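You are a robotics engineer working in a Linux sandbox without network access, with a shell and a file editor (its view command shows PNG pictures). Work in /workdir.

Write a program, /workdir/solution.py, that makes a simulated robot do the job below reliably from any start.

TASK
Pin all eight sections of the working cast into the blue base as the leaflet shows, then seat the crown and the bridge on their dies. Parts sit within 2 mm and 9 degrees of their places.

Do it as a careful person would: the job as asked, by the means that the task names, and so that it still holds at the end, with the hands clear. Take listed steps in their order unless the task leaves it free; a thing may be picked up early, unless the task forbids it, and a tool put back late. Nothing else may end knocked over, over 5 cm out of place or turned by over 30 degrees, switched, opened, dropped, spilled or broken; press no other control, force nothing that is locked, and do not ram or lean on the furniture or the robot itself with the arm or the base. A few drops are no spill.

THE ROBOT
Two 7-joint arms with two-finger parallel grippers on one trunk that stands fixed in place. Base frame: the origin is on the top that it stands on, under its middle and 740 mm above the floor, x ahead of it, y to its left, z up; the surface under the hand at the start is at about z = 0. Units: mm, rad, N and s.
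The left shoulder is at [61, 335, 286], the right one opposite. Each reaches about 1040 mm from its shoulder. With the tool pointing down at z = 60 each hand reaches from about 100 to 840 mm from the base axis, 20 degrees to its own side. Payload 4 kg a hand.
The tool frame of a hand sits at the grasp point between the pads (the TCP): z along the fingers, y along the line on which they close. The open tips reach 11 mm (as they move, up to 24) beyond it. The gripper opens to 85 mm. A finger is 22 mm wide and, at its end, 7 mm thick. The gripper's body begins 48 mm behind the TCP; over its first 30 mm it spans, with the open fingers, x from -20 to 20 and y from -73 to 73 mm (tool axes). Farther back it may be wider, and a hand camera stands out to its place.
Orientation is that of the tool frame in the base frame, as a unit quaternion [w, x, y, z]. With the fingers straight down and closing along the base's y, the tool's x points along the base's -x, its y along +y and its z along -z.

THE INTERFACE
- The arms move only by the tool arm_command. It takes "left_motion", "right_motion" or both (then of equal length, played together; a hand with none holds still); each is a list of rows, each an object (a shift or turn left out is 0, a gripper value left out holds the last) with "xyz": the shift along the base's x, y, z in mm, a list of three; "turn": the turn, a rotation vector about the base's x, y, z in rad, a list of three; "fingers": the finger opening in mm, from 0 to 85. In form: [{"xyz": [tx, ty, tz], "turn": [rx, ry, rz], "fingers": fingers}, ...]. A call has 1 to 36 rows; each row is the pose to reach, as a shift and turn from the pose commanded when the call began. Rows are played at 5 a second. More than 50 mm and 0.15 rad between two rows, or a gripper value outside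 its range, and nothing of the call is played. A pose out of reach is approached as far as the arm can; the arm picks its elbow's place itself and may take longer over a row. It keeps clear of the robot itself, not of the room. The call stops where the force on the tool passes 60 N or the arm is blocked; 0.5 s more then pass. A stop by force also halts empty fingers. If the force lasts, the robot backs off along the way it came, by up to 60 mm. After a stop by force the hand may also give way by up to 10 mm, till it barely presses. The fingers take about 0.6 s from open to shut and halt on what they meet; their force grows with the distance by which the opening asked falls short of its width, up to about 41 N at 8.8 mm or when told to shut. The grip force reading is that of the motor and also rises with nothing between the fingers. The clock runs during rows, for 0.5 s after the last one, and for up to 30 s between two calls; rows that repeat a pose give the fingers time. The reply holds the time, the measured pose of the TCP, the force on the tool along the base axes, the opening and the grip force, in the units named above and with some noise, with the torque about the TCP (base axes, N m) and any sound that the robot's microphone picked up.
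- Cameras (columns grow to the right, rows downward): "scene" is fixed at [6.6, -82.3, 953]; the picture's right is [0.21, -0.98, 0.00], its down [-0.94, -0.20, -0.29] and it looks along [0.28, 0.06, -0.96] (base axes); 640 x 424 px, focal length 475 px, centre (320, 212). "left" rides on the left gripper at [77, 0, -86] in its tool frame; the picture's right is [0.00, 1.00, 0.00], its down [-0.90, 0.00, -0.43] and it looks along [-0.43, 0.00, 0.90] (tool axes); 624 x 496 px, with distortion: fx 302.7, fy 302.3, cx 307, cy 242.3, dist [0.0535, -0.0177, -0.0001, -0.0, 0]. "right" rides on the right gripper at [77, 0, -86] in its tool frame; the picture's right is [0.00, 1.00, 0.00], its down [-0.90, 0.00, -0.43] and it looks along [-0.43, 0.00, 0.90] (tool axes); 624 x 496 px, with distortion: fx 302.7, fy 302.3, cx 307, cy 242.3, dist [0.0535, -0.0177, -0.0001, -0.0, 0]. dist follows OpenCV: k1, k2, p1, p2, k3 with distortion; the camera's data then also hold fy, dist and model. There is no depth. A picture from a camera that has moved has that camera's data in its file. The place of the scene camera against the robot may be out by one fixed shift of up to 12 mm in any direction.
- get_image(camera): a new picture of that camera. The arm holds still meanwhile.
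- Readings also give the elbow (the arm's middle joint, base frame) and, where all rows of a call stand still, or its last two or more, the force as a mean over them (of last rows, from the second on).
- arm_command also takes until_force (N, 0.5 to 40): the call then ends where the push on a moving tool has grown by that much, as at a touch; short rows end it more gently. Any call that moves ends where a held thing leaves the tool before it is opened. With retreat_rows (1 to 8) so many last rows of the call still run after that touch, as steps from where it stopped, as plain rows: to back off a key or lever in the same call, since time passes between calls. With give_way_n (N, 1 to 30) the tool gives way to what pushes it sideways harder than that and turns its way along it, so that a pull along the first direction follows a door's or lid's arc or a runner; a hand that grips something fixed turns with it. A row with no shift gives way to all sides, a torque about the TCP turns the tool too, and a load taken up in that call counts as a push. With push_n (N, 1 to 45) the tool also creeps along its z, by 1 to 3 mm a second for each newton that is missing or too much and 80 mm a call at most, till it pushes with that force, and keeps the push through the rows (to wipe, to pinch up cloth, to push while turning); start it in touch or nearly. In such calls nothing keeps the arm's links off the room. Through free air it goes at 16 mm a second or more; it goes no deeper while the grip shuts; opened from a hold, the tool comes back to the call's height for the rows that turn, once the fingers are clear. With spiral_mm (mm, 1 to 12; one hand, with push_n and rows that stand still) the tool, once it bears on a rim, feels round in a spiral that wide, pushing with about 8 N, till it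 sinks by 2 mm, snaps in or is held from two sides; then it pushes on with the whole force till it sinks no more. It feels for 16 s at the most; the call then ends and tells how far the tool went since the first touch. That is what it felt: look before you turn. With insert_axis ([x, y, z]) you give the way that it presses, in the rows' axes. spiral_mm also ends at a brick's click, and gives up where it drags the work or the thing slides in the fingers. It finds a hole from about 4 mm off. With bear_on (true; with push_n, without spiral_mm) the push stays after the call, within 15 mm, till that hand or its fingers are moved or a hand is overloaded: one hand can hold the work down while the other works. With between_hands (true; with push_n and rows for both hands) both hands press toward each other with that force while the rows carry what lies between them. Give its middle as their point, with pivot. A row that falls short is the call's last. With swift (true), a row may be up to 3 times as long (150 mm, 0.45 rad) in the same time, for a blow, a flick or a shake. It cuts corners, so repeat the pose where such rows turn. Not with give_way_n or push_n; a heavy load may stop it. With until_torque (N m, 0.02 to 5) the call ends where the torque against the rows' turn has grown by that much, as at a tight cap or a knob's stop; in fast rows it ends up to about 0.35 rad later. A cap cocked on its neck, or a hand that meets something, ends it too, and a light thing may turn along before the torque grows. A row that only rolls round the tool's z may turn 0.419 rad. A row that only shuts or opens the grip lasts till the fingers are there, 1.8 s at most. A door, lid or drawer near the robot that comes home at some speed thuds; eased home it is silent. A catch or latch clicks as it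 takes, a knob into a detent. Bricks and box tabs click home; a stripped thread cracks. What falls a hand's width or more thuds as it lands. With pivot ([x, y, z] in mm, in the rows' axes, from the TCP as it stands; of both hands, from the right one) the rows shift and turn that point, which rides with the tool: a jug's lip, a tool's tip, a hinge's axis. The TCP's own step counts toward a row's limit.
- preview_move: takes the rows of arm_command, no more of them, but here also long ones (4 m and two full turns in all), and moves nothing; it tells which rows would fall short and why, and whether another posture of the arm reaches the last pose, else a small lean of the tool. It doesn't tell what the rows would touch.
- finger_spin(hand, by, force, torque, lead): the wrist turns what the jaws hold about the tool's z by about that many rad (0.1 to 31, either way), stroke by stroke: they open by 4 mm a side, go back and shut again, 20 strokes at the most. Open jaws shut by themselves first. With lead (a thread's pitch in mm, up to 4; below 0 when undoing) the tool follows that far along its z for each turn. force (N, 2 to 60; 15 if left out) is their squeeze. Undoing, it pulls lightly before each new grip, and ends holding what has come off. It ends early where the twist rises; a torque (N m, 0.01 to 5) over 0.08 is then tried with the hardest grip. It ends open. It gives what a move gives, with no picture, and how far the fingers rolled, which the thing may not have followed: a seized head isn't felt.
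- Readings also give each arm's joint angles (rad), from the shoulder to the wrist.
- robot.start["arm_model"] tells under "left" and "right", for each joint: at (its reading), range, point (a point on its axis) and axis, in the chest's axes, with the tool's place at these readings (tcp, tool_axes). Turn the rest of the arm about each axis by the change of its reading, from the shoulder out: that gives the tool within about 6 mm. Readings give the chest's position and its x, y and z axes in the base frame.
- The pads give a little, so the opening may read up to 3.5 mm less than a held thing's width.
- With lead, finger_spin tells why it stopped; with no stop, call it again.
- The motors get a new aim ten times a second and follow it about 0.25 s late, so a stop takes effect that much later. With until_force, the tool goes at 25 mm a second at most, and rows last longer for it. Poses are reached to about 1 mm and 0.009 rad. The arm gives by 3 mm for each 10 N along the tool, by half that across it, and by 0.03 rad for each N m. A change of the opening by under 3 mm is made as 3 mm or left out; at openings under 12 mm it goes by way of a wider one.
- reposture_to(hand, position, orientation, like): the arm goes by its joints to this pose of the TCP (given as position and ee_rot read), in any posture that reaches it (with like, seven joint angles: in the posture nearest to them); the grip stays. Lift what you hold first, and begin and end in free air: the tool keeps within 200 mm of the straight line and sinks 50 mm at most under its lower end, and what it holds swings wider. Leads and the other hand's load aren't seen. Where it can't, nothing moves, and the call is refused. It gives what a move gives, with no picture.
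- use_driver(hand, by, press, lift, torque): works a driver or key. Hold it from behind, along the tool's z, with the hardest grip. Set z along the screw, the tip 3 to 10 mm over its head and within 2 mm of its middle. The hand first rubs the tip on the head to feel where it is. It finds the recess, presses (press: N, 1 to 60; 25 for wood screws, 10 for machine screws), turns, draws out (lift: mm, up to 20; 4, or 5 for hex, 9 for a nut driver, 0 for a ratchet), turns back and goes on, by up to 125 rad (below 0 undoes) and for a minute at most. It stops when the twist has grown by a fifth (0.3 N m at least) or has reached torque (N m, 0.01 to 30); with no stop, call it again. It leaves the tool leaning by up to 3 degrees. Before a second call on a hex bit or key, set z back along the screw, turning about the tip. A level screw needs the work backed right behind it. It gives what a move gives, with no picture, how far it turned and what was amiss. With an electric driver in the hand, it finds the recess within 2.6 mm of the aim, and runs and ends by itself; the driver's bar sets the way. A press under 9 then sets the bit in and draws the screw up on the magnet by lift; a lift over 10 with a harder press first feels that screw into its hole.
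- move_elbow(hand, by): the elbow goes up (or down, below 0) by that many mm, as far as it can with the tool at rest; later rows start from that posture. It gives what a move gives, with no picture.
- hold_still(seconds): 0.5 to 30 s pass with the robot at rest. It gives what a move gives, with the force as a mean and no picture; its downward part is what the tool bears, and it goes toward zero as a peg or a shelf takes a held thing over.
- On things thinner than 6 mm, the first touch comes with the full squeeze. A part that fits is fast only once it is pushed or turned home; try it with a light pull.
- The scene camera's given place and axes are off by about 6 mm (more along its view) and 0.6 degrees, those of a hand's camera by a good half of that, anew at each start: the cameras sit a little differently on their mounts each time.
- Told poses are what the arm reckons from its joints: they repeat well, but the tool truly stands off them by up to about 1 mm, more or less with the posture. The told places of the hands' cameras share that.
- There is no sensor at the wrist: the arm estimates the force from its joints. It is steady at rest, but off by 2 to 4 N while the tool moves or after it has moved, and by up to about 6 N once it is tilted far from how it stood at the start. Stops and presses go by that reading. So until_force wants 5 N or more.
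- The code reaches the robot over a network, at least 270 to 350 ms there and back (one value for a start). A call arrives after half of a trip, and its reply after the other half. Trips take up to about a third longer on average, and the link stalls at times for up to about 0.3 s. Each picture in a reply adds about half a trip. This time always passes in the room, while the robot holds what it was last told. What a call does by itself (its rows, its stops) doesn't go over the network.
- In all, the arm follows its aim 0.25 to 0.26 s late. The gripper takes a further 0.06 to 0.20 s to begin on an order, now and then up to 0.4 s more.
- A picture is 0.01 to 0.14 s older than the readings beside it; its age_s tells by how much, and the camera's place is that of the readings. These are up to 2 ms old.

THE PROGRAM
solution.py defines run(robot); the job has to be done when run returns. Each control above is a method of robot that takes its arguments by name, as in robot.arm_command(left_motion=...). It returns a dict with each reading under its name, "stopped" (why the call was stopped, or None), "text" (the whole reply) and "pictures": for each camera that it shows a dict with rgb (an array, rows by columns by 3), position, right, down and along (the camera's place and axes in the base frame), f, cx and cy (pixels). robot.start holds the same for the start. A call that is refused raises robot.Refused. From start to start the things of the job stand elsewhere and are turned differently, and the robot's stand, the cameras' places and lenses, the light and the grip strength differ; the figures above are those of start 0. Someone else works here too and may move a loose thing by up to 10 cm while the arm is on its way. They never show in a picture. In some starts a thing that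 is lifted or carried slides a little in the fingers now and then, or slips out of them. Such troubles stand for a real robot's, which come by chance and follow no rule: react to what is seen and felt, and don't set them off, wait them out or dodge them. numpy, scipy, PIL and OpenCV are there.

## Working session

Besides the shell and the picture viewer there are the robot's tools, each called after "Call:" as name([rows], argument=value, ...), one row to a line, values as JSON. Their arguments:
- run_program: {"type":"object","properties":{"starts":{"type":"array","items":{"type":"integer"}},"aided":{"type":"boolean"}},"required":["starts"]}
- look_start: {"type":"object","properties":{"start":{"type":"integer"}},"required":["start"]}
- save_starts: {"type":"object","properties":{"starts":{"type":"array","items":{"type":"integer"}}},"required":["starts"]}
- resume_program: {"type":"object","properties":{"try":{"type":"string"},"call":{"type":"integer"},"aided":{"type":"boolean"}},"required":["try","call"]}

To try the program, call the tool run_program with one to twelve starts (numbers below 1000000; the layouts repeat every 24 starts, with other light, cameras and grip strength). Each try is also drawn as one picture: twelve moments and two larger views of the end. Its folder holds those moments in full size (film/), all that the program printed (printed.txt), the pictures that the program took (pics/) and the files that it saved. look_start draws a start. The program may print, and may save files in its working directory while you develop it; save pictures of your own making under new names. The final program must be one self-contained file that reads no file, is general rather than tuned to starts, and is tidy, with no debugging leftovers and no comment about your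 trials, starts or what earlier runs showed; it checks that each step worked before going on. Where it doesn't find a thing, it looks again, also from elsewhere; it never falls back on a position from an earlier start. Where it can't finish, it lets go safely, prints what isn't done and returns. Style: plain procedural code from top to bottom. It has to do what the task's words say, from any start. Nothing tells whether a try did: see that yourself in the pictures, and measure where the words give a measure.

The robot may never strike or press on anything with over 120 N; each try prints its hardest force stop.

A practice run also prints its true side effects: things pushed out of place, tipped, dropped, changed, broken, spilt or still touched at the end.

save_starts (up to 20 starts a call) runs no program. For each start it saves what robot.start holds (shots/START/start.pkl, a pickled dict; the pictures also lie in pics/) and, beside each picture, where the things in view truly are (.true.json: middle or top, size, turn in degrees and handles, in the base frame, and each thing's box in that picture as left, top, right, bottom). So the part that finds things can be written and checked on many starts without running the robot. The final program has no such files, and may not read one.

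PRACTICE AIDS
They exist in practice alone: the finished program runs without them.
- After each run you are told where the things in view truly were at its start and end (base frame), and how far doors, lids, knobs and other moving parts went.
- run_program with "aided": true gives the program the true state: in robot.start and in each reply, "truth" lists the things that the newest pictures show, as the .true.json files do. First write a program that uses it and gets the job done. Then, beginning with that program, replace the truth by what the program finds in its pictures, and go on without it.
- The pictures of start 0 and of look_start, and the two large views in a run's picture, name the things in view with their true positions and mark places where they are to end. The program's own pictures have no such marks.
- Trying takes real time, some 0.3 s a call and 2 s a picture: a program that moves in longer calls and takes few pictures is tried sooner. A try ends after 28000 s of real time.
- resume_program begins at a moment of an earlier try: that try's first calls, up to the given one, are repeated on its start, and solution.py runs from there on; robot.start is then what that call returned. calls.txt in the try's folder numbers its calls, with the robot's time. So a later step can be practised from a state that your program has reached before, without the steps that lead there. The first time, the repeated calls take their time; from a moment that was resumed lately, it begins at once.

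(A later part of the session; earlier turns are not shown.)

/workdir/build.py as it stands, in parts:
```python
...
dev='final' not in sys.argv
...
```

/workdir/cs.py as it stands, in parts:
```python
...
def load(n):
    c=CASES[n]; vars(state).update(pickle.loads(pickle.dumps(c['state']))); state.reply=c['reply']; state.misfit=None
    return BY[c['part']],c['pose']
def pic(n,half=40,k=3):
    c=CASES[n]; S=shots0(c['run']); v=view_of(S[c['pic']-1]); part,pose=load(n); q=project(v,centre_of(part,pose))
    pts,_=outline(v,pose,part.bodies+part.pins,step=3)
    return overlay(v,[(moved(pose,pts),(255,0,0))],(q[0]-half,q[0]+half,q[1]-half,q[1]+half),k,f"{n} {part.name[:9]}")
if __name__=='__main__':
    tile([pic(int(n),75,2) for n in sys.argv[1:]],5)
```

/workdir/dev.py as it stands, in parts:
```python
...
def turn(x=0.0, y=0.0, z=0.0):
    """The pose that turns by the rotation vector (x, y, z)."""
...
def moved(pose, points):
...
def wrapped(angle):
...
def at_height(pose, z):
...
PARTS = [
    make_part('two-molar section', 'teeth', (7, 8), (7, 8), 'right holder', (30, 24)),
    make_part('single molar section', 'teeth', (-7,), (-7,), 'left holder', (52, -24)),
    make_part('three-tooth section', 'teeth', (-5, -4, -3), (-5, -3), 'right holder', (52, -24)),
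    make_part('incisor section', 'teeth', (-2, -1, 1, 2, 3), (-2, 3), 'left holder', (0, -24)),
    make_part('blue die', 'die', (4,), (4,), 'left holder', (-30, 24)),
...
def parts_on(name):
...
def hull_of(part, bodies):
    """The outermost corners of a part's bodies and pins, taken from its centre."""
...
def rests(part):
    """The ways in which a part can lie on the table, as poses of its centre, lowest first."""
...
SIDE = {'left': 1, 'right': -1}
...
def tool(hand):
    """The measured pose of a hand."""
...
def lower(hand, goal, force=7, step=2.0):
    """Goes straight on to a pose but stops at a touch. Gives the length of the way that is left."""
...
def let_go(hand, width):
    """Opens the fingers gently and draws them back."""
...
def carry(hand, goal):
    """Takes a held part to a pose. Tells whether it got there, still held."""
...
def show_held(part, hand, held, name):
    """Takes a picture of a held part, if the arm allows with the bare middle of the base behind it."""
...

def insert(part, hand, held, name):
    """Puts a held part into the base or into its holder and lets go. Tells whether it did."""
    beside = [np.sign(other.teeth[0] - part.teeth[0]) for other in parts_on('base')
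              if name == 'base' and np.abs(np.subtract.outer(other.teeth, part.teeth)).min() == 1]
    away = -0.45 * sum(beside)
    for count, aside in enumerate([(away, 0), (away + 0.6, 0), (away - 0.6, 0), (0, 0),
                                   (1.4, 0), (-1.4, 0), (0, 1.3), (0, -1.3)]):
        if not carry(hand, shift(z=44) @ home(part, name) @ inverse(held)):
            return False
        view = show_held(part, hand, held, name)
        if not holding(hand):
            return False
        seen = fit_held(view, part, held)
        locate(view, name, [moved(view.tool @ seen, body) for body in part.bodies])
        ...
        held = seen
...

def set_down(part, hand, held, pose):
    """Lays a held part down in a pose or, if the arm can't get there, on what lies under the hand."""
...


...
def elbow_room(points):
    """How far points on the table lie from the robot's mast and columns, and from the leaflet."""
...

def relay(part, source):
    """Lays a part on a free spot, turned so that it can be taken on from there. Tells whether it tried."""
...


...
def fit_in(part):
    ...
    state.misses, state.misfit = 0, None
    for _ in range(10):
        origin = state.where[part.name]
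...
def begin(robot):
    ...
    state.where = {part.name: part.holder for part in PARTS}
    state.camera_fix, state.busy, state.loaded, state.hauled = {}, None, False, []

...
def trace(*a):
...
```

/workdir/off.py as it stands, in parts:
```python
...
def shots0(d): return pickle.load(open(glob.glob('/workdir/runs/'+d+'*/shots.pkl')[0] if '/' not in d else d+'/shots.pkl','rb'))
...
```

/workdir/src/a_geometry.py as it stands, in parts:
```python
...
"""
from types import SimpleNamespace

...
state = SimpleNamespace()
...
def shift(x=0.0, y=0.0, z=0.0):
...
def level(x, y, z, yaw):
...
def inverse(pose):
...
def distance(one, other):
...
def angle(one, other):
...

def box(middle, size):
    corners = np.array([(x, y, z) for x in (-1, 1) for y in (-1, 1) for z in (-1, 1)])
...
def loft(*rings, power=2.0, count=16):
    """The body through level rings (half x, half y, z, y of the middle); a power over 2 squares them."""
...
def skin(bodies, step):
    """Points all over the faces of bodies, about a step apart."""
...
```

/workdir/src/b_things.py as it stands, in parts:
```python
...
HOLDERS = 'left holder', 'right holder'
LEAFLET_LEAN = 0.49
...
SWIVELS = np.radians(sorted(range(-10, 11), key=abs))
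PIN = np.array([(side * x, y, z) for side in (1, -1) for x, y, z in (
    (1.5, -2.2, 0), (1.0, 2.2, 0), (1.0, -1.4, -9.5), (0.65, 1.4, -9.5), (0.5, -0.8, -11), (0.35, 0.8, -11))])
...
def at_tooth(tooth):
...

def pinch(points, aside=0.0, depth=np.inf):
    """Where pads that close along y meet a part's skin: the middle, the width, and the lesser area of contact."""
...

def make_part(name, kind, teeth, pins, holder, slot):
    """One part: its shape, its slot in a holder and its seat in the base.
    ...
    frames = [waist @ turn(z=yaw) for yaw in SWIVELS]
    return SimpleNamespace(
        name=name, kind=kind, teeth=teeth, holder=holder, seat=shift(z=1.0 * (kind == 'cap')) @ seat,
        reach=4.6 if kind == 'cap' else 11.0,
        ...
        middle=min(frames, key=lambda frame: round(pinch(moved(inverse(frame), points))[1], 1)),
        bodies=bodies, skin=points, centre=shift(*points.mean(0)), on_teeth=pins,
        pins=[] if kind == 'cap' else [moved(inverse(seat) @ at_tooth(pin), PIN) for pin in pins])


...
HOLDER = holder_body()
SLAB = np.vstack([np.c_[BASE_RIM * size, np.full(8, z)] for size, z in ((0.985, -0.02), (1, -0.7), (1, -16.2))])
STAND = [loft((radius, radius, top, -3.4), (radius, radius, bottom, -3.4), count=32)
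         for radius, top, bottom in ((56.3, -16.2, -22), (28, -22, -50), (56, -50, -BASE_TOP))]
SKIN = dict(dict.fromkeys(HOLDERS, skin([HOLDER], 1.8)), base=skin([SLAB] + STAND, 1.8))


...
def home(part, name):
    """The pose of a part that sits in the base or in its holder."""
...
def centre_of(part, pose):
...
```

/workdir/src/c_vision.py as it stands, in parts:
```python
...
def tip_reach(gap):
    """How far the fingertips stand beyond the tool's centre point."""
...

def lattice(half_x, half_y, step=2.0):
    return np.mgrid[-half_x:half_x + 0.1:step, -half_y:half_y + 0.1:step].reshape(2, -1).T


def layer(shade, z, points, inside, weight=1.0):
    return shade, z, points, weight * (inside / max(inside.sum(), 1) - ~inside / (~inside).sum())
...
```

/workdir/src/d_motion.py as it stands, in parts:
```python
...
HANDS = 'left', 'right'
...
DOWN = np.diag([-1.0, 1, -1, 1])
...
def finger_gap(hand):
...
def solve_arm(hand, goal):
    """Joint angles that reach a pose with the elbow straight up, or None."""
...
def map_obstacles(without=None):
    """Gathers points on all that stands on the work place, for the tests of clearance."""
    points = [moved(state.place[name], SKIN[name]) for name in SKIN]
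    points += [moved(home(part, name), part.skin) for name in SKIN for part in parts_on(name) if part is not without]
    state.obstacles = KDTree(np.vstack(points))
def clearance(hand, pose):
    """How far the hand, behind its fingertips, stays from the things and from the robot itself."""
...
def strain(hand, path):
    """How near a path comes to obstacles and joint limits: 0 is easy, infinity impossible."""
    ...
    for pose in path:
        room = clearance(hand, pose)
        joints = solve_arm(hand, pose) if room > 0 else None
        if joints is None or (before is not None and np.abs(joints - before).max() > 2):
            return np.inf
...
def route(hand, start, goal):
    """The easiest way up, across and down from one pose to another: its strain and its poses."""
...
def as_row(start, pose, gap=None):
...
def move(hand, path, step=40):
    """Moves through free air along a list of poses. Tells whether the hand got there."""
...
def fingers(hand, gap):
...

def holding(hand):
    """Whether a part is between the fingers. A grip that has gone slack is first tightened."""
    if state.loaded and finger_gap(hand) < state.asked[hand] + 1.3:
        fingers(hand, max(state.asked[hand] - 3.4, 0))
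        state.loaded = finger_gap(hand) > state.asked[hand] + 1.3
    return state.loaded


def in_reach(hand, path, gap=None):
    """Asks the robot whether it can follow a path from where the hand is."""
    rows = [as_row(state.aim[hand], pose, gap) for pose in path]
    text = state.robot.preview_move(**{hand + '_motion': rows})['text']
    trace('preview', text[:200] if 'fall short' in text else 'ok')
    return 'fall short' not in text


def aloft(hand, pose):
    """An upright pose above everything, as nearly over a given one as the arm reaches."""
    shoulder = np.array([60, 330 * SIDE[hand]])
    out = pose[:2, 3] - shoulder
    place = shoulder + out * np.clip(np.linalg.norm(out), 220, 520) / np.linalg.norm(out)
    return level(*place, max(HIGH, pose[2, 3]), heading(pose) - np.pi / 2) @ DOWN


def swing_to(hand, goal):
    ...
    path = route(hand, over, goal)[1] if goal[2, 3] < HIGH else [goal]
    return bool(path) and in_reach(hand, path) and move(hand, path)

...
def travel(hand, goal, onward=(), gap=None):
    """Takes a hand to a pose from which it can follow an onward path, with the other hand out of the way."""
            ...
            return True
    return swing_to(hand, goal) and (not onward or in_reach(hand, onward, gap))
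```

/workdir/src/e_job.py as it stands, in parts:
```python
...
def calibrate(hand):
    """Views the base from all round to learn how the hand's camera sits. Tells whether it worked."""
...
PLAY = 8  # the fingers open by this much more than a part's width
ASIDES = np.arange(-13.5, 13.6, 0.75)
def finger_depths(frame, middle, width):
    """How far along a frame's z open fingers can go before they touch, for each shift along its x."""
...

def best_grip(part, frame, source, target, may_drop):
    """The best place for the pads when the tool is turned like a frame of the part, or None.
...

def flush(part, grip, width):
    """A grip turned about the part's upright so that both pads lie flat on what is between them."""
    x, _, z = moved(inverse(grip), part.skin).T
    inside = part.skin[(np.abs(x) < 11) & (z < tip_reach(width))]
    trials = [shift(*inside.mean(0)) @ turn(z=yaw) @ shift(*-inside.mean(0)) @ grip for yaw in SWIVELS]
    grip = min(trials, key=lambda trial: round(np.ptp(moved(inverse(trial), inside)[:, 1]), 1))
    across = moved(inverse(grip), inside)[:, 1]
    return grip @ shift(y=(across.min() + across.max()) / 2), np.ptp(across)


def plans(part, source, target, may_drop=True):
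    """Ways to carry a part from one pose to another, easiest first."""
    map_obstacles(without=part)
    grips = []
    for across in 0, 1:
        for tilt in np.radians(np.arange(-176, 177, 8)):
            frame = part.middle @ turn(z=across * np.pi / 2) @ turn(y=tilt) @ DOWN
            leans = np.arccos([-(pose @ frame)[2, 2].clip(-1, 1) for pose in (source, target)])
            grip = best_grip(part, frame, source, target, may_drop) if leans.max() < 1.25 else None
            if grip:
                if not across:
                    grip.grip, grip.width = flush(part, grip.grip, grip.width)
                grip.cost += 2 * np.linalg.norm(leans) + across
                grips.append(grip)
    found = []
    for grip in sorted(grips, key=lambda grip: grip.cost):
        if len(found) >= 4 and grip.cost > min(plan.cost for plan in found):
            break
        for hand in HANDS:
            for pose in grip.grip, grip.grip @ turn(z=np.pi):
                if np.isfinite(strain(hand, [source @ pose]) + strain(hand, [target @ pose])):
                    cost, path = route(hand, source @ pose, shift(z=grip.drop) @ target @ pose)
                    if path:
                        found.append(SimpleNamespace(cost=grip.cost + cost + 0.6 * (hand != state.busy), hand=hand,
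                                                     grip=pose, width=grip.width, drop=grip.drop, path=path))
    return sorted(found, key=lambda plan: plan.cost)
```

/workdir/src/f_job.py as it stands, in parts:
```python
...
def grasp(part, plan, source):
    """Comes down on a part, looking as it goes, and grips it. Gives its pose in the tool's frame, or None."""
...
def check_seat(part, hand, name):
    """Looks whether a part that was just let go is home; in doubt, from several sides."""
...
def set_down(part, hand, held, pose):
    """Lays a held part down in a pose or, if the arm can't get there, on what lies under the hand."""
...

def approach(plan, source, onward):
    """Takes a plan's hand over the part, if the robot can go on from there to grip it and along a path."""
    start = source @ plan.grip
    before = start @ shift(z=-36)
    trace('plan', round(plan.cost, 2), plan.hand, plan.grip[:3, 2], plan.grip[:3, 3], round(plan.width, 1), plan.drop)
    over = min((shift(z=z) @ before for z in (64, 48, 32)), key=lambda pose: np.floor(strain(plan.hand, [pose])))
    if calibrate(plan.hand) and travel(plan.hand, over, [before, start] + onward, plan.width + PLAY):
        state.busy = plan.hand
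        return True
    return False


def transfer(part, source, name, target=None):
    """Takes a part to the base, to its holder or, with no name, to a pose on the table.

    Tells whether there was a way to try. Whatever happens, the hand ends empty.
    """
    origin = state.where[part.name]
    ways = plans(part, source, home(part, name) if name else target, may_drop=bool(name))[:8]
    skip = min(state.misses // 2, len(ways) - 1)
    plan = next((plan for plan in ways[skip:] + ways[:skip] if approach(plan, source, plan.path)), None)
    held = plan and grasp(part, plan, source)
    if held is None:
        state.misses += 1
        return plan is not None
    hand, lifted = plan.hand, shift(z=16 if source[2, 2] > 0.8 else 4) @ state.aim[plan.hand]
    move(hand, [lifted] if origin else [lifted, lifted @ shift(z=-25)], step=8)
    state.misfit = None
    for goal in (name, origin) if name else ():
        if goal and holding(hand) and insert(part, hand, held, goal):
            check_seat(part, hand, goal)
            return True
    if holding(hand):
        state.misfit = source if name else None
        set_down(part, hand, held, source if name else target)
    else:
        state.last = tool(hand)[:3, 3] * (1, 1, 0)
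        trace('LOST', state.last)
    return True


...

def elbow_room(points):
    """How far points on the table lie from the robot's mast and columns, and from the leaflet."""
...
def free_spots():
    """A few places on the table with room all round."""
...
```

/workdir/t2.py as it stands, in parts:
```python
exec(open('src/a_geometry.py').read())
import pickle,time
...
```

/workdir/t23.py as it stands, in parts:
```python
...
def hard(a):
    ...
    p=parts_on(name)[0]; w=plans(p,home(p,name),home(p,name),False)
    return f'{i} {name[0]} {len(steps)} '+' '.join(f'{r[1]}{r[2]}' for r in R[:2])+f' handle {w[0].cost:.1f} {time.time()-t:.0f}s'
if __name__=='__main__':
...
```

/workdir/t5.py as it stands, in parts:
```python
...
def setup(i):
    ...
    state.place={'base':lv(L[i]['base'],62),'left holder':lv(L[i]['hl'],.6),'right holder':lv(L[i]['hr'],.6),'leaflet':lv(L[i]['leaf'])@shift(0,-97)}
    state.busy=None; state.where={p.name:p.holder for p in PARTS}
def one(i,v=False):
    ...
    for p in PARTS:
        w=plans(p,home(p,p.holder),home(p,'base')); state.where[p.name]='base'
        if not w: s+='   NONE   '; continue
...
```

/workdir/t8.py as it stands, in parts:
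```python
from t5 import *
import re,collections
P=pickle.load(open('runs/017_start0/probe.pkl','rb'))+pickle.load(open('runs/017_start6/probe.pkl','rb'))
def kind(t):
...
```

```bash
cd /workdir && export OMP_NUM_THREADS=1 && cat > t28.py <<'E'
from dev import *
for p in PARTS:
    H=hull_of(p,p.bodies); o=p.name[:9]
    for r in rests(p):
        m=min(-(moved(turn(.26*np.cos(a),.26*np.sin(a))@at_height(r,0),H)[:,2].min()) for a in np.arange(12)*np.pi/6)-r[2,3]
        if m>-.25: o+=f' {r[2,:3].round(1)}h{r[2,3]:.0f}m{m:.1f}'
    print(o.replace('. ',' ').replace('0.','.').replace('  ',' '),len(rests(p)))
E
python t28.py; python - <<'E'
import cv2,numpy as np
import sys; sys.path.insert(0,'/workdir')
from off import *
S=shots0('025_start25'); 
t=[]
for s in S:
    if s['by']=='sight' and s['state']['where']['bridge']=='base' and len(t)<1:
        pass
S=[s for s in shots0('027_start3')]
print(len(S))
E
```

```text
two-molar [-0 -1 -.1]h7m1.5 [-0  1 -.1]h7m1.5 [-0 0 -1.]h11m.7 [ 1 -0 .]h11m1.3 [-1 -0 .]h11m1.4 6
single mo [ 1 -0 .]h6m1.6 [-1 -0 .]h6m1.6 [ 0 -1 -.1]h7m1.1 [-0  1 -.1]h7m1.1 [-0 1 .]h7m.4 [-0 0 -1.]h12m.7 7
three-too [-0  1 -.2]h7m.7 [-0 -1 -.2]h8m.8 [-1 -.3 0 ]h12m.6 [ 1 -.3 -0 ]h12m.9 [ .1 -0 -1 ]h13m.2 [ .1 .2 -1 ]h13m-.1 9
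incisor s [-.2 1 -.2]h10m.3 [ 0  1 -.2]h10m.2 [ .1 -1 -.2]h11m.4 [ .1 -.9 -.4]h11m.1 [ .1 -1  0 ]h11m-.0 [ 0 -.3 -1 ]h15m.6 [-0  .6 .8]h15m-.2 [-0 -.1 -1 ]h15m.4 8
blue die [-1 -.1 -0 ]h4m1.2 [ 1 -.1 0 ]h4m1.3 [-0  .9 -.4]h7m.3 [-0 1 -.]h7m-.0 [ 0 -.9 -.4]h7m.4 [-.4 .8 -.4]h8m-.1 [ 0 -1 .]h8m-.1 [-0 0 -1.]h12m-.0 9
toothless [ 1 -.1 0 ]h4m1.8 [-1 -.1 0 ]h4m1.8 [0 1 .]h7m.4 [ 0  1 -.3]h7m-.2 [ 0 -1 -.]h8m.3 [-0 0 -1.]h8m.7 [ 0 -1 -.3]h8m-.2 [ 0  .7 -.7]h8m-.2 [ 0 -.7 -.7]h9m-.1 10
green die [ 1 -.1 -0 ]h5m.9 [-1 -.1 0 ]h6m.8 [ 0  .9 -.3]h7m.2 [0 1 .]h7m-.1 [-0 -.9 -.4]h7m.3 [-0 -1 .]h8m-.1 [-0 0 -1.]h12m.2 8
red die [ 1 -.1 -0 ]h5m.8 [-1 -.1 -0 ]h6m.9 [ 0  .9 -.3]h7m.2 [ 0 1 -.]h7m-.0 [ 0 -.9 -.4]h7m.3 [ 0 -1 .]h8m-.1 [-0 0 -1.]h12m.2 8
bridge [0 0 1.]h4m1.2 [-0 -0 -1.]h4m.9 [ .1 1 -.2]h5m.1 [.1 1 .2]h5m.1 [ 0  .9 -.5]h5m.0 [ .1 -1  .2]h6m.1 [ .1 -1 -.1]h6m.1 [ 0 -.9 -.5]h6m-.0 14
crown [-0 0 -1.]h3m1.1 [0 0 1.]h4m1.0 [1 0 .3]h5m.2 [-1  0  .3]h5m.2 [ 1  0 -.1]h5m.1 [-1  0 -.1]h5m.1 [ .9 0 -.4]h6m-.0 [-.9 0 -.4]h6m-.0 [ 0  .8 -.6]h6m-.1 [ 0  1 -.2]h6m.1 [0 1 .2]h6m.0 [ 0 -1 -.1]h6m.1 [ 0 -.9 -.5]h6m-.1 [ 0 -1  .2]h6m.0 [ .9 .3 -.1]h6m-.2 [-.9 .3 -.1]h6m-.2 [ .8 .3 -.5]h6m-.2 [-.8 .3 -.5]h6m-.2 [ .3 .8 -.6]h6m-.2 [-.3 .8 -.6]h6m-.2 [ .4 .9 -.2]h6m-.2 [-.4 .9 -.2]h6m-.2 [ .3 -.8 -.5]h6m-.2 [-.3 -.8 -.5]h6m-.2 [.4 .9 .2]h6m-.1 [-.4 .9 .2]h6m-.1 [ .4 -.9 .2]h6m-.1 [-.4 -.9 .2]h6m-.1 [ .4 -.9 -.1]h6m-.1 [-.4 -.9 -.1]h6m-.1 38
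105
```

```bash
cd /workdir && export OMP_NUM_THREADS=1 && python - <<'E'
def sub(f,a,b):
    s=open(f).read(); assert s.count(a)==1,(f,a,s.count(a)); open(f,'w').write(s.replace(a,b))
def cut(f,a,b,new):
    s=open(f).read(); i=s.index(a); j=s.index(b,i) if b else len(s); open(f,'w').write(s[:i]+new+s[j:])
A='src/a_geometry.py'; B='src/b_things.py'; D='src/d_motion.py'; E='src/e_job.py'; F='src/f_job.py'; C='src/c_vision.py'; Z='src/c_z_loose.py'
sub(A,'from types import','import re\nfrom types import')
sub(B,'''    return SimpleNamespace(
        name=name,''','''    rods = [] if kind == 'cap' else [moved(inverse(seat) @ at_tooth(pin), PIN) for pin in pins]
    return SimpleNamespace(
        name=name,''')
sub(B,'''        bodies=bodies, skin=points, centre=shift(*points.mean(0)), on_teeth=pins,
        pins=[] if kind == 'cap' else [moved(inverse(seat) @ at_tooth(pin), PIN) for pin in pins])
''','''        bodies=bodies, pins=rods, skin=points, whole=skin(bodies + rods, 0.8), centre=shift(*points.mean(0)), on_teeth=pins)
''')
sub(B,'''SKIN = dict(dict.fromkeys(HOLDERS, skin([HOLDER], 1.8)), base=skin([SLAB] + STAND, 1.8))
''','''PEG = loft((3, 3, 5, 0), (1.8, 1.8, 19, 0))
SKIN = {cap.holder: skin([HOLDER] + [moved(cap.slot @ shift(z=1) @ inverse(cap.seat) @ at_tooth(tooth), PEG) for tooth in cap.on_teeth], 1.8)
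        for cap in PARTS[-2:]}
SKIN['base'] = skin([SLAB] + STAND, 1.8)
LEAFLET_FOOT = (lattice(210, 30) + (0, 30)) @ [(1, 0, 0), (0, np.sin(LEAFLET_LEAN), np.cos(LEAFLET_LEAN))]
''')
lat='''def lattice(half_x, half_y, step=2.0):
    return np.mgrid[-half_x:half_x + 0.1:step, -half_y:half_y + 0.1:step].reshape(2, -1).T


'''
sub(C,lat,'')
sub(A,'def box(',lat+'def box(')
sub(D,'''    points = [moved(state.place[name], SKIN[name]) for name in SKIN]
''','''    points = [moved(state.place[name], SKIN[name]) for name in SKIN] + [moved(state.place['leaflet'], LEAFLET_FOOT)]
''')
sub(D,'''        room = clearance(hand, pose)
        joints = solve_arm(hand, pose) if room > 0 else None
''','''        barred = any(distance(pose, other) < 15 and angle(pose, other) < 0.2 for other in state.refused[hand])
        room = 0 if barred else clearance(hand, pose)
        joints = solve_arm(hand, pose) if room > 0 else None
''')
cut(D,'def holding(','def aloft','''def holding(hand):
    """Whether a part is between the fingers. A grip that has gone slack is first tightened."""
    while state.loaded and finger_gap(hand) < state.asked[hand] + 1.3:
        state.loaded = state.asked[hand] > 3
        fingers(hand, max(min(state.asked[hand], finger_gap(hand)) - 3.4, 0))
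    return state.loaded


def in_reach(hand, path, gap=None, final=False):
    """Asks the robot whether it can follow a path from where the hand is.

    Poses that it refuses for its own body's sake, or when no better posture is left to try, are remembered.
    """
    rows = [as_row(state.aim[hand], pose, gap) for pose in path]
    text = state.robot.preview_move(**{hand + '_motion': rows})['text']
    trace('preview', text[:200] if 'fall short' in text else 'ok')
    if final or 'body' in text:
        for numbers in re.findall(r'fall short: row ([\\d, ]+)', text):
            state.refused[hand] += [path[int(number) - 1] for number in re.findall(r'\\d+', numbers)]
    return 'fall short' not in text


''')
sub(D,"return bool(path) and in_reach(hand, path) and move(hand, path)","return bool(path) and in_reach(hand, path, final=True) and move(hand, path)")
sub(D,"(not onward or in_reach(hand, onward, gap))","(not onward or in_reach(hand, onward, gap, final=True))")
cut(E,'def best_grip(',None,'''def flush(part, grip, width):
    """A grip turned about the part's upright so that both pads lie flat on what is between them, and its width."""
    x, _, z = moved(inverse(grip), part.skin).T
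    inside = part.skin[(np.abs(x) < 11) & (z < tip_reach(width))]
    trials = [shift(*inside.mean(0)) @ turn(z=yaw) @ shift(*-inside.mean(0)) @ grip for yaw in SWIVELS]
    grip = min(trials, key=lambda trial: round(np.ptp(moved(inverse(trial), inside)[:, 1]), 1))
    across = moved(inverse(grip), inside)[:, 1]
    return grip @ shift(y=(across.min() + across.max()) / 2), np.ptp(across)


def wobble(part, grip, width):
    """How much narrower a part gets between the pads by twisting a little. The squeeze would make it do so."""
    points = moved(inverse(grip), part.whole)
    points = points[(np.abs(points[:, 0]) < 11) & (points[:, 2] < tip_reach(width))]
    twisted = points @ loft((0.07, 0.07, 1, 0))[:, (0, 2, 1)].T / np.hypot(1, 0.07)
    return np.ptp(points[:, 1]) - np.ptp(twisted, axis=0).min()


def best_grip(part, frame, on_sides, source, target, may_drop):
    """The best place for the pads when the tool is turned like a frame of the part, or None.

    Pads that don't lie on its broad sides have to reach well past the points that they press.
    Where neighbours stop the fingers, the part is let go above its target and drops home.
    """
    points = moved(inverse(frame), part.skin if on_sides else part.whole)
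    middle, width, _ = pinch(points)
    past = 1 + (part.kind == 'cap') if on_sides else 7
    widest = points[np.abs(points[:, 1] - middle) > width / 2 - 0.25]
    deepest = np.minimum(finger_depths(source @ frame, middle, width) - 2, widest[:, 2].max() + past)
    options = []
    for drop in np.linspace(0, part.reach - 2.6, 4 if may_drop else 1):
        depths = finger_depths(shift(z=drop) @ target @ frame, middle, width) - (0 if drop else 1.5)
        for aside, depth in zip(ASIDES, np.minimum(deepest, depths)):
            y, span, area = pinch(points, aside, depth) if on_sides else pinch(points, aside, depth - 1.5, 9)
            if area > (10 if on_sides else 1) and abs(span - width) < 0.5:
                cost = 12 / np.sqrt(area + 3 * (not on_sides)) + 0.7 * drop / part.reach + 0.015 * abs(aside)
                options.append(SimpleNamespace(cost=cost, width=span, drop=drop,
                                               grip=frame @ shift(aside, y, depth - tip_reach(span))))
    best = None
    for option in sorted(options, key=lambda option: option.cost)[:60:3]:
        if best is None or option.cost < best.cost:
            if on_sides:
                option.grip, option.width = flush(part, option.grip, option.width)
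            option.wobble = max(wobble(part, option.grip, option.width) - 0.2, 0)
            option.cost += 6 * option.wobble
            best = option if best is None or option.cost < best.cost else best
    return best


def grips(part, source, target, may_drop=True, rough=False):
    """Ways to hold a part that suit two poses of it, best first. In a rough grip it may twist."""
    map_obstacles(without=part)
    lines = [(part.middle, 0, 8), (part.middle @ turn(z=np.pi / 2), 1, 8)]
    lines += [(inverse(source) @ level(*centre_of(part, source), yaw), 2, 16) for yaw in np.radians(range(0, 180 * rough, 15))]
    found = []
    for line, extra, step in lines:
        for tilt in np.radians(range(-176, 177, step)):
            frame = line @ turn(y=tilt) @ DOWN
            leans = np.arccos([-(pose @ frame)[2, 2].clip(-1, 1) for pose in (source, target)])
            grip = best_grip(part, frame, not extra, source, target, may_drop) if leans.max() < 1.25 else None
            if grip and (rough or grip.wobble < 0.1):
                grip.cost += 2 * np.linalg.norm(leans) + extra
                found.append(grip)
    return sorted(found, key=lambda grip: grip.cost)


def plans(holds, source, target, count=4):
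    """Ways to carry a part from one pose to another in one of these grips, easiest first."""
    found = []
    for hold in holds:
        if len(found) >= count and hold.cost > min(plan.cost for plan in found):
            break
        for hand in HANDS:
            for grip in hold.grip, hold.grip @ turn(z=np.pi):
                if all(np.isfinite(strain(hand, [pose @ grip])) for pose in (target, source)):
                    cost, path = route(hand, source @ grip, shift(z=hold.drop) @ target @ grip)
                    if path:
                        found.append(SimpleNamespace(cost=hold.cost + cost + 0.6 * (hand != state.busy), hand=hand,
                                                     grip=grip, width=hold.width, drop=hold.drop, path=path))
    return sorted(found, key=lambda plan: plan.cost)


def effort(holds, source, target):
    return min([plan.cost for plan in plans(holds, source, target, 1)] + [np.inf])
''')
cut(B,'def pinch(','def make_part','''def pinch(points, aside=0.0, depth=np.inf, half=11.0):
    """Where pads that close along y meet a part's skin: the middle, the width, and the lesser area of contact."""
    across = points[(np.abs(points[:, 0] - aside) < half) & (points[:, 2] < depth), 1]
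    if len(across) < 20:
        return 0, 0, 0
    low, high = across.min(), across.max()
    return (low + high) / 2, high - low, 0.64 * min((across < low + 0.6).sum(), (across > high - 0.6).sum())


''')
cut(F,'def approach(','def elbow_room','''def approach(plan, source, onward):
    """Takes a plan's hand over the part, if the robot can go on from there to grip it and along a path."""
    hand, start = plan.hand, source @ plan.grip
    before = start @ shift(z=-36)
    trace('plan', round(plan.cost, 2), plan.hand, plan.grip[:3, 2], plan.grip[:3, 3], round(plan.width, 1), plan.drop)
    over = min((shift(z=z) @ before for z in (64, 48, 32)), key=lambda pose: np.floor(strain(hand, [pose])))
    known = len(state.refused[hand])
    if calibrate(hand) and travel(hand, over, [before, start] + onward, plan.width + PLAY):
        state.busy = hand
        return True
    if len(state.refused[hand]) == known:
        state.refused[hand].append(start)
    return False


def take(part, holds, source, target):
    """Brings a hand to a part and grips it. Gives the plan followed and the part's pose in the tool's frame, or Nones."""
    for _ in range(6):
        ways = plans(holds, source, target)
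        if not ways:
            break
        plan = ways[state.misses // 2 % len(ways)]
        if approach(plan, source, plan.path):
            return plan, grasp(part, plan, source)
    return None, None


def transfer(part, source, name, target=None, holds=None):
    """Takes a part to the base, to its holder or, with no name, to a pose on the table.

    Tells whether there was a way to try. Whatever happens, the hand ends empty.
    """
    origin = state.where[part.name]
    target = home(part, name) if name else target
    plan, held = take(part, holds or grips(part, source, target), source, target)
    if held is None:
        state.misses += plan is not None
        return plan is not None
    hand, lifted = plan.hand, shift(z=16 if source[2, 2] > 0.8 else 4) @ state.aim[plan.hand]
    move(hand, [lifted] if origin else [lifted, lifted @ shift(z=-25)], step=8)
    state.misfit = None
    for goal in (name, origin) if name else ():
        if goal and holding(hand) and insert(part, hand, held, plan.width, goal):
            check_seat(part, hand, goal)
            return True
    if holding(hand):
        state.misfit = source if name else None
        set_down(part, hand, held, target if not name else source if not origin else shift(*free_spots()[0] - source[:3, 3] + (0, 0, 12)) @ source)
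    if state.last is None or not state.laid:
        pass
    return True


# ---------------------------------------------------------------- when a part is hard to reach, or has fallen

HARD = 4.3  # a plan that costs more needs a steeply slanting hand or passes close by something
HAUL = 43  # a holder is slid this far, once at the most


''')
E
grep -n "plans(\|effort(" src/*.py
```

```text
src/e_job.py:161:def plans(holds, source, target, count=4):
src/e_job.py:177:def effort(holds, source, target):
src/e_job.py:178:    return min([plan.cost for plan in plans(holds, source, target, 1)] + [np.inf])
src/f_job.py:199:        ways = plans(holds, source, target)
src/f_job.py:252:    costs = [min(effort(part, home(part, name), home(part, 'base')), 8)
src/f_job.py:275:        for plan in plans(part, source, source, may_drop=False)[:4]:
src/f_job.py:331:                cost = effort(part, source, target, may_drop=False)
src/f_job.py:333:                    options.append((cost + effort(part, target, home(part, part.holder)), target))
src/f_job.py:373:        for plan in plans(part, home(part, part.holder), home(part, 'base'))[:1]:
```

```bash
cd /workdir && export OMP_NUM_THREADS=1 && python - <<'E'
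def sub(f,a,b):
    s=open(f).read(); assert s.count(a)==1,(f,a,s.count(a)); open(f,'w').write(s.replace(a,b))
def cut(f,a,b,new):
    s=open(f).read(); i=s.index(a); j=s.index(b,i) if b else len(s); open(f,'w').write(s[:i]+new+s[j:])
A='src/a_geometry.py'; B='src/b_things.py'; D='src/d_motion.py'; E='src/e_job.py'; F='src/f_job.py'; C='src/c_vision.py'; Z='src/c_z_loose.py'
cut(F,'''    for goal in (name, origin) if name else ():''','# -------------','''    for goal in (name, origin) if name else ():
        if goal and holding(hand) and insert(part, hand, held, plan.width, goal):
            check_seat(part, hand, goal)
            return True
    if name and holding(hand):
        # It doesn't fit the way it is held, so it has to be looked at and taken anew.
        state.misfit, target = source, shift(*free_spots()[0]) @ on_table(part, source)
    set_down(part, hand, held, target)
    return True


''')
cut(F,'def set_down(','def approach','''def on_table(part, pose):
    """A pose turned like the given one in which a part touches the table with its centre over the origin."""
    lowest = moved(pose, part.whole)[:, 2].min()
    return shift(*-centre_of(part, pose)[:2], -lowest) @ pose


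def set_down(part, hand, held, pose):
    """Lays a held part down in a pose or, if the arm can't get there, on what lies under the hand."""
    goal = pose @ inverse(held)
    if holding(hand) and not carry(hand, shift(z=30) @ goal):
        goal = at_height(state.aim[hand], goal[2, 3])
    state.last = tool(hand)[:3, 3] * (1, 1, 0)
    if holding(hand):
        lower(hand, shift(z=-4) @ goal, step=1.5)
        let_go(hand, finger_gap(hand))
    else:
        state.misses += 1
        trace('LOST', state.last)


''')
sub(F,'def insert(part, hand, held, name):','def insert(part, hand, held, width, name):')
sub(F,'''        view = show_held(part, hand, held, name)
        if not holding(hand):
''','''        view = show_held(part, hand, held, name)
        if not holding(hand) or abs(finger_gap(hand) - width) > 2:
''')
sub(F,'''    costs = [min(effort(part, home(part, name), home(part, 'base')), 8)
             + max(0, 3 - elbow_room(home(part, name)[None, :3, 3])[0] / 30) for part in parts_on(name)]
''','''    costs = []
    for part in parts_on(name):
        source, target = home(part, name), home(part, 'base')
        cramp = max(0, 3 - elbow_room(source[None, :3, 3])[0] / 30)
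        costs.append(min(effort(grips(part, source, target), source, target), 8) + cramp)
''')
sub(F,"plans(part, source, source, may_drop=False)[:4]","plans(grips(part, source, source, may_drop=False), source, source)[:4]")
sub(F,'''        for plan in plans(part, home(part, part.holder), home(part, 'base'))[:1]:
''','''        source, target = home(part, part.holder), home(part, 'base')
        for plan in plans(grips(part, source, target), source, target)[:1]:
''')
cut(F,'def relay(','# -------------','''def steady_rests(part):
    """The ways in which a part stays lying when it is laid down a little askew, all clearly different."""
    corners, found = hull_of(part, part.bodies), []
    tilts = [turn(0.26 * np.cos(way), 0.26 * np.sin(way)) for way in np.radians(range(0, 360, 30))]
    rises = [(min(-moved(tilt @ pose, corners)[:, 2].min() + (tilt @ pose)[2, 3] for tilt in tilts) - pose[2, 3], pose)
             for pose in rests(part)]
    for rise, pose in sorted(rises, key=lambda item: -item[0]):
        if rise > 0.05 and all(pose[2, :3] @ other[2, :3] < 0.85 for other in found):
            found.append(on_table(part, pose @ inverse(part.centre)))
    return found


def stagings(part, lying, spots):
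    """Poses on free spots for a part that lies in a certain way, and how hard it is to stand it up from each."""
    poses = [level(*spot, yaw) @ lying for spot in spots for yaw in np.radians(range(0, 360, 45))]
    costs = np.full(len(poses), np.inf)
    for name in 'base', part.holder:
        target = home(part, name)
        holds = [hold for hold in grips(part, poses[0], target) if any(
            np.isfinite(strain(hand, [target @ hold.grip @ turn(z=flip)])) for hand in HANDS for flip in (0, np.pi))]
        costs = np.minimum(costs, [effort(holds, pose, target) for pose in poses])
    return poses, costs


def relay(part, source):
    """Lays a part on a free spot, turned so that it can be stood up from there, or nearer to that.

    Tells whether there was a way to try.
    """
    ways, spots = steady_rests(part), free_spots()
    staged = [stagings(part, lying, spots) for lying in ways]
    nearest = np.argmax([lying[2, :3] @ source[2, :3] for lying in ways])
    options = []
    for number, (lying, (poses, costs)) in enumerate(zip(ways, staged)):
        detour = min([30] + [min(later) + 8 - 6 * lying[2, :3] @ other[2, :3] + 4 for other, (_, later) in zip(ways, staged)])
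        holds = grips(part, source, poses[0], may_drop=False, rough=number == nearest)
        for cost, pose in sorted(zip(np.minimum(costs, detour), poses), key=lambda item: item[0]) if holds else ():
            if cost + holds[0].cost < min([total for total, _, _ in options] + [np.inf]) + 0.5:
                options.append((cost + effort(holds, source, pose), pose, holds))
    for total, pose, holds in sorted(options, key=lambda option: option[0])[:3]:
        trace('RELAY', round(total, 2), pose[:3, 3].round(), pose[2, :3].round(1), [round(min(costs), 1) for _, costs in staged])
        map_obstacles(without=part)
        if np.isfinite(total) and transfer(part, source, None, pose, holds):
            return True
    return False


''')
sub(F,"state.camera_fix, state.busy, state.loaded, state.hauled = {}, None, False, []","state.refused = {hand: [] for hand in HANDS}\n    state.camera_fix, state.busy, state.loaded, state.hauled = {}, None, False, []")
sub(F,"for _ in range(10):","for _ in range(12):")
E
python build.py; sed -i "s/state.busy=None; state.where/state.refused={h:[] for h in HANDS}; state.busy=None; state.where/; s/w=plans(p,home(p,p.holder),home(p,'base'))/a,b=home(p,p.holder),home(p,'base'); w=plans(grips(p,a,b),a,b)/" t5.py; sed -i "s/state.misfit=None/state.misfit=None; state.refused={h:[] for h in HANDS}; state.misses=0/" cs.py
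cat > t29.py <<'E'
from cs import *
import dev
def sim(n):
    part,src=load(n); t=time.time(); o=f'{n} {part.name[:9]}'; box={}
    def transfer(part,source,name,target=None,holds=None):
        nonlocal o
        target=home(part,name) if name else target
        w=plans(holds or grips(part,source,target),source,target)
        if not w: return False
        q=w[0]; state.busy=q.hand; ln=[round(np.degrees(np.arccos(-(p@q.grip)[2,2]))) for p in (source,target)]
        o+=f" -> {name or target[2,:3].round(1)} {q.hand[0]}{q.cost:.1f} {ln[0]}/{ln[1]}° y{np.abs(q.grip[:3,1]).round(1)}".replace('. ',' ').replace('0.','.').replace('  ',' '); box['to']=name,target; return True
    dev.transfer=transfer
    for k in range(4):
        names=['base',part.holder] if src[2,2]>.8 else [part.holder,'base']
        if not (any(transfer(part,src,nm) for nm in names) or relay(part,src)): o+=' STUCK'; break
        if box['to'][0]: break
        src=box['to'][1]
    return o+f' {time.time()-t:.0f}s'
if __name__=='__main__':
    import multiprocessing as mp
    for r in mp.Pool(2).imap(sim,[int(a) for a in sys.argv[1:]]): print(r,flush=True)
E
timeout 570 python t29.py 0 2 3 4 7 8 9 14 15 16 17 20
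```

```text
0 incisor s -> [-.2 1 -.2] r3.5 3/8° y[1 0 .] -> left holder r8.2 64/40° y[1 0 .] 34s
2 green die -> [-1 -.1 0 ] r5.7 0/1° y[0 .1 1 ] -> [-1 -.1 0 ] r1.7 6/6° y[0 1 .] -> [-1 -.1 0 ] r1.7 6/6° y[0 1 .] -> [-1 -.1 0 ] r1.7 6/6° y[0 1 .] 171s
3 two-molar -> [-0 -1 -.1] l3.9 37/30° y[1 0 .] -> base r6.1 34/64° y[1 0 .] 58s
4 three-too -> [-0 -1 -.2] r3.6 0/1° y[1 0 .] -> right holder r7.6 55/48° y[1 0 .] 96s
7 incisor s -> [ .1 -1 -.2] r4.6 11/4° y[1 0 .] -> left holder l7.3 52/48° y[1 0 .] 47s
8 toothless STUCK 43s
9 two-molar -> [-1 -0 .] l5.4 0/2° y[0 .1 1 ] -> right holder l3.7 58/32° y[0 1 .] 115s
```

```bash
cd /workdir && export OMP_NUM_THREADS=1 && cat > t30.py <<'E'
from cs import *
import cProfile,pstats
def f(n):
    part,src=load(n); map_obstacles(part); spots=free_spots(); print(part.name,spots)
    for lying in steady_rests(part)[:2]:
        for name in 'base',part.holder:
            T=home(part,name); H=grips(part,level(*spots[0],0)@lying,T)
            print(lying[2,:3],name,[(round(h.cost,1),round(np.degrees(np.arccos(-(T@h.grip)[2,2]))),[round(strain(hand,[T@h.grip@turn(z=f)]),1) for hand in HANDS for f in (0,np.pi)]) for h in H].__repr__().replace('np.float64','').replace('(','').replace(')',' |'))
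    stagings(part,lying,spots)
    H=grips(part,src,level(*spots[0],0)@on_table(part,src),False,True); print(len(H),[round(h.cost,1) for h in H[:5]])
p=cProfile.Profile(); p.enable(); f(2); f(8); p.disable(); pstats.Stats(p).sort_stats('cumtime').print_stats('dev.py',12)
E
python t30.py | cut -c1-330 | grep -v '^$'
```

```text
green die [array([ 120., -120.,    0.]), array([ 260., -420.,    0.]), array([ 380., -420.,    0.])]
[ 1.   -0.09 -0.  ] base []
[ 1.   -0.09 -0.  ] left holder [4.7 |, 32, [1.0 |, 0.0, 0.0, 0.9 |] |, 4.7 |, 24, [0.9 |, 0.0, 0.0, 0.0] |, 4.8 |, 40, [1.4 |, 0.0, 0.0, inf] |, 4.9 |, 48, [1.7 |, 0.2 |, 0.0, inf] |, 5.1 |, 56, [inf, inf, 0.6 |, inf] |, 5.2 |, 64, [inf, inf, inf, inf] |]
[-1.   -0.08  0.  ] base []
[-1.   -0.08  0.  ] left holder [4.6 |, 24, [inf, inf, 0.0, inf] |, 4.7 |, 40, [inf, inf, inf, inf] |, 4.7 |, 32, [inf, inf, 0.2 |, inf] |, 4.8 |, 48, [inf, inf, inf, inf] |, 5.0 |, 56, [inf, inf, inf, inf] |, 5.0 |, 64, [inf, 0.3 |, inf, inf] |]
5 [np.float64(5.7), np.float64(6.6), np.float64(8.1), np.float64(8.4), np.float64(8.9)]
toothless section [array([ 240., -460.,    0.]), array([ 420., -400.,    0.]), array([280., 340.,   0.])]
[ 1.   -0.07  0.  ] base [5.3 |, 24, [0.0, 0.0, inf, 0.0] |, 5.6 |, 32, [0.0, 0.0, inf, 0.0] |, 5.6 |, 40, [0.0, 0.2 |, inf, 0.2 |] |, 5.8 |, 48, [inf, inf, inf, inf] |, 5.9 |, 56, [inf, inf, inf, inf] |, 6.3 |, 64, [inf, inf, inf, inf] |]
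[ 1.   -0.07  0.  ] right holder [5.3 |, 24, [inf, inf, inf, 0.0] |, 5.6 |, 40, [inf, inf, inf, 0.0] |, 5.7 |, 32, [inf, inf, inf, 0.0] |, 5.8 |, 48, [inf, inf, inf, 0.0] |, 5.9 |, 56, [inf, inf, inf, inf] |, 6.5 |, 64, [inf, inf, inf, inf] |]
[-1.   -0.06  0.  ] base [5.6 |, 24, [inf, inf, inf, inf] |, 5.8 |, 32, [inf, inf, inf, inf] |, 5.9 |, 40, [inf, inf, inf, inf] |]
[-1.   -0.06  0.  ] right holder [5.2 |, 24, [inf, inf, inf, inf] |, 5.4 |, 32, [inf, inf, inf, inf] |, 5.5 |, 40, [inf, inf, inf, inf] |, 5.5 |, 48, [inf, inf, inf, inf] |, 5.7 |, 56, [inf, inf, inf, inf] |, 6.1 |, 64, [inf, inf, inf, inf] |]
0 []
         5239107 function calls (5239009 primitive calls) in 13.351 seconds
   Ordered by: cumulative time
   List reduced from 254 to 53 due to restriction <'dev.py'>
   List reduced from 53 to 12 due to restriction <12>
   ncalls  tottime  percall  cumtime  percall filename:lineno(function)
        2    0.001    0.000   10.573    5.286 /workdir/dev.py:1611(stagings)
       96    0.000    0.000    9.770    0.102 /workdir/dev.py:1266(effort)
       96    0.004    0.000    9.770    0.102 /workdir/dev.py:1250(plans)
      786    0.050    0.000    9.515    0.012 /workdir/dev.py:918(strain)
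     1893    0.493    0.000    8.229    0.004 /workdir/dev.py:870(solve_arm)
       17    0.005    0.000    8.143    0.479 /workdir/dev.py:954(route)
    10210    1.451    0.000    4.118    0.000 /workdir/dev.py:857(forward)
       14    0.034    0.002    2.934    0.210 /workdir/dev.py:1233(grips)
      324    0.058    0.000    2.531    0.008 /workdir/dev.py:1202(best_grip)
    11730    0.698    0.000    2.332    0.000 /workdir/dev.py:50(rotation_vector)
      864    1.205    0.001    1.847    0.002 /workdir/dev.py:1173(finger_depths)
      648    0.003    0.000    1.618    0.002 /workdir/dev.py:1258(<genexpr>)
```

```bash
cd /workdir && export OMP_NUM_THREADS=1 && cat > t31.py <<'E'
from t5 import *
setup(0); rng=np.random.default_rng(0)
def ana(hand,goal):
    upper, fore = 421.0, 314.5
    wrist = moved(goal, (0, 0, -309.5)) - (60, 330 * SIDE[hand], 286)
    span = np.linalg.norm(wrist)
    bend = (span ** 2 - upper ** 2 - fore ** 2) / (2 * upper * fore)
    if abs(bend) > 0.99: return None
    elbow = np.arccos(bend)
    shoulder = np.arccos(wrist[2] / span) - np.arctan2(fore * np.sin(elbow), upper + fore * bend)
    az=np.arctan2(wrist[1], wrist[0])
    M=(turn(z=az)@turn(y=shoulder+elbow)).T@goal
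    s=1 if M[0,2]>0 else -1
    return np.array([-SIDE[hand]*az,shoulder,0,elbow,np.arctan2(s*M[1,2],s*M[0,2]),s*np.arccos(M[2,2]),np.arctan2(s*M[2,1],-s*M[2,0])])
for hand in HANDS:
    R=[]
    for k in range(600):
        g=shift(rng.uniform(100,500),rng.uniform(-400,400),rng.uniform(30,380))@turn(z=rng.uniform(-4,4))@turn(y=rng.uniform(0,1))@turn(z=rng.uniform(-4,4))@DOWN
        a,b=solve_arm(hand,g),ana(hand,g)
        if a is not None and b is not None and abs(a[4])<1.4 and abs(a[5])>.3: R.append(np.r_[a,b])
    R=np.array(R); print(hand,len(R))
    for j in range(7):
        for sg in 1,-1:
            d=R[:,j]-sg*R[:,7+j]; m=np.angle(np.exp(1j*d).mean()); e=wrapped(d-m)
            if e.std()<.1: print('  ',j,sg,round(m,3),round(e.std(),4),round(np.abs(e).max(),3))
E
python t31.py
```

```text
left 474
   0 1 -0.005 0.0039 0.034
   1 1 0.002 0.0285 0.426
   2 1 0.0 0.0 0.0
   2 -1 0.0 0.0 0.0
   3 1 -0.006 0.0667 1.001
   4 1 0.001 0.0356 0.626
   5 1 0.003 0.0281 0.425
   6 1 -3.137 0.0442 0.732
right 485
   0 1 -0.004 0.0037 0.029
   1 1 0.0 0.0056 0.12
   2 1 0.0 0.0 0.0
   2 -1 0.0 0.0 0.0
   3 1 -0.002 0.0129 0.28
   4 -1 0.001 0.0024 0.02
   5 1 0.002 0.0069 0.145
   6 -1 -3.138 0.0048 0.065
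```

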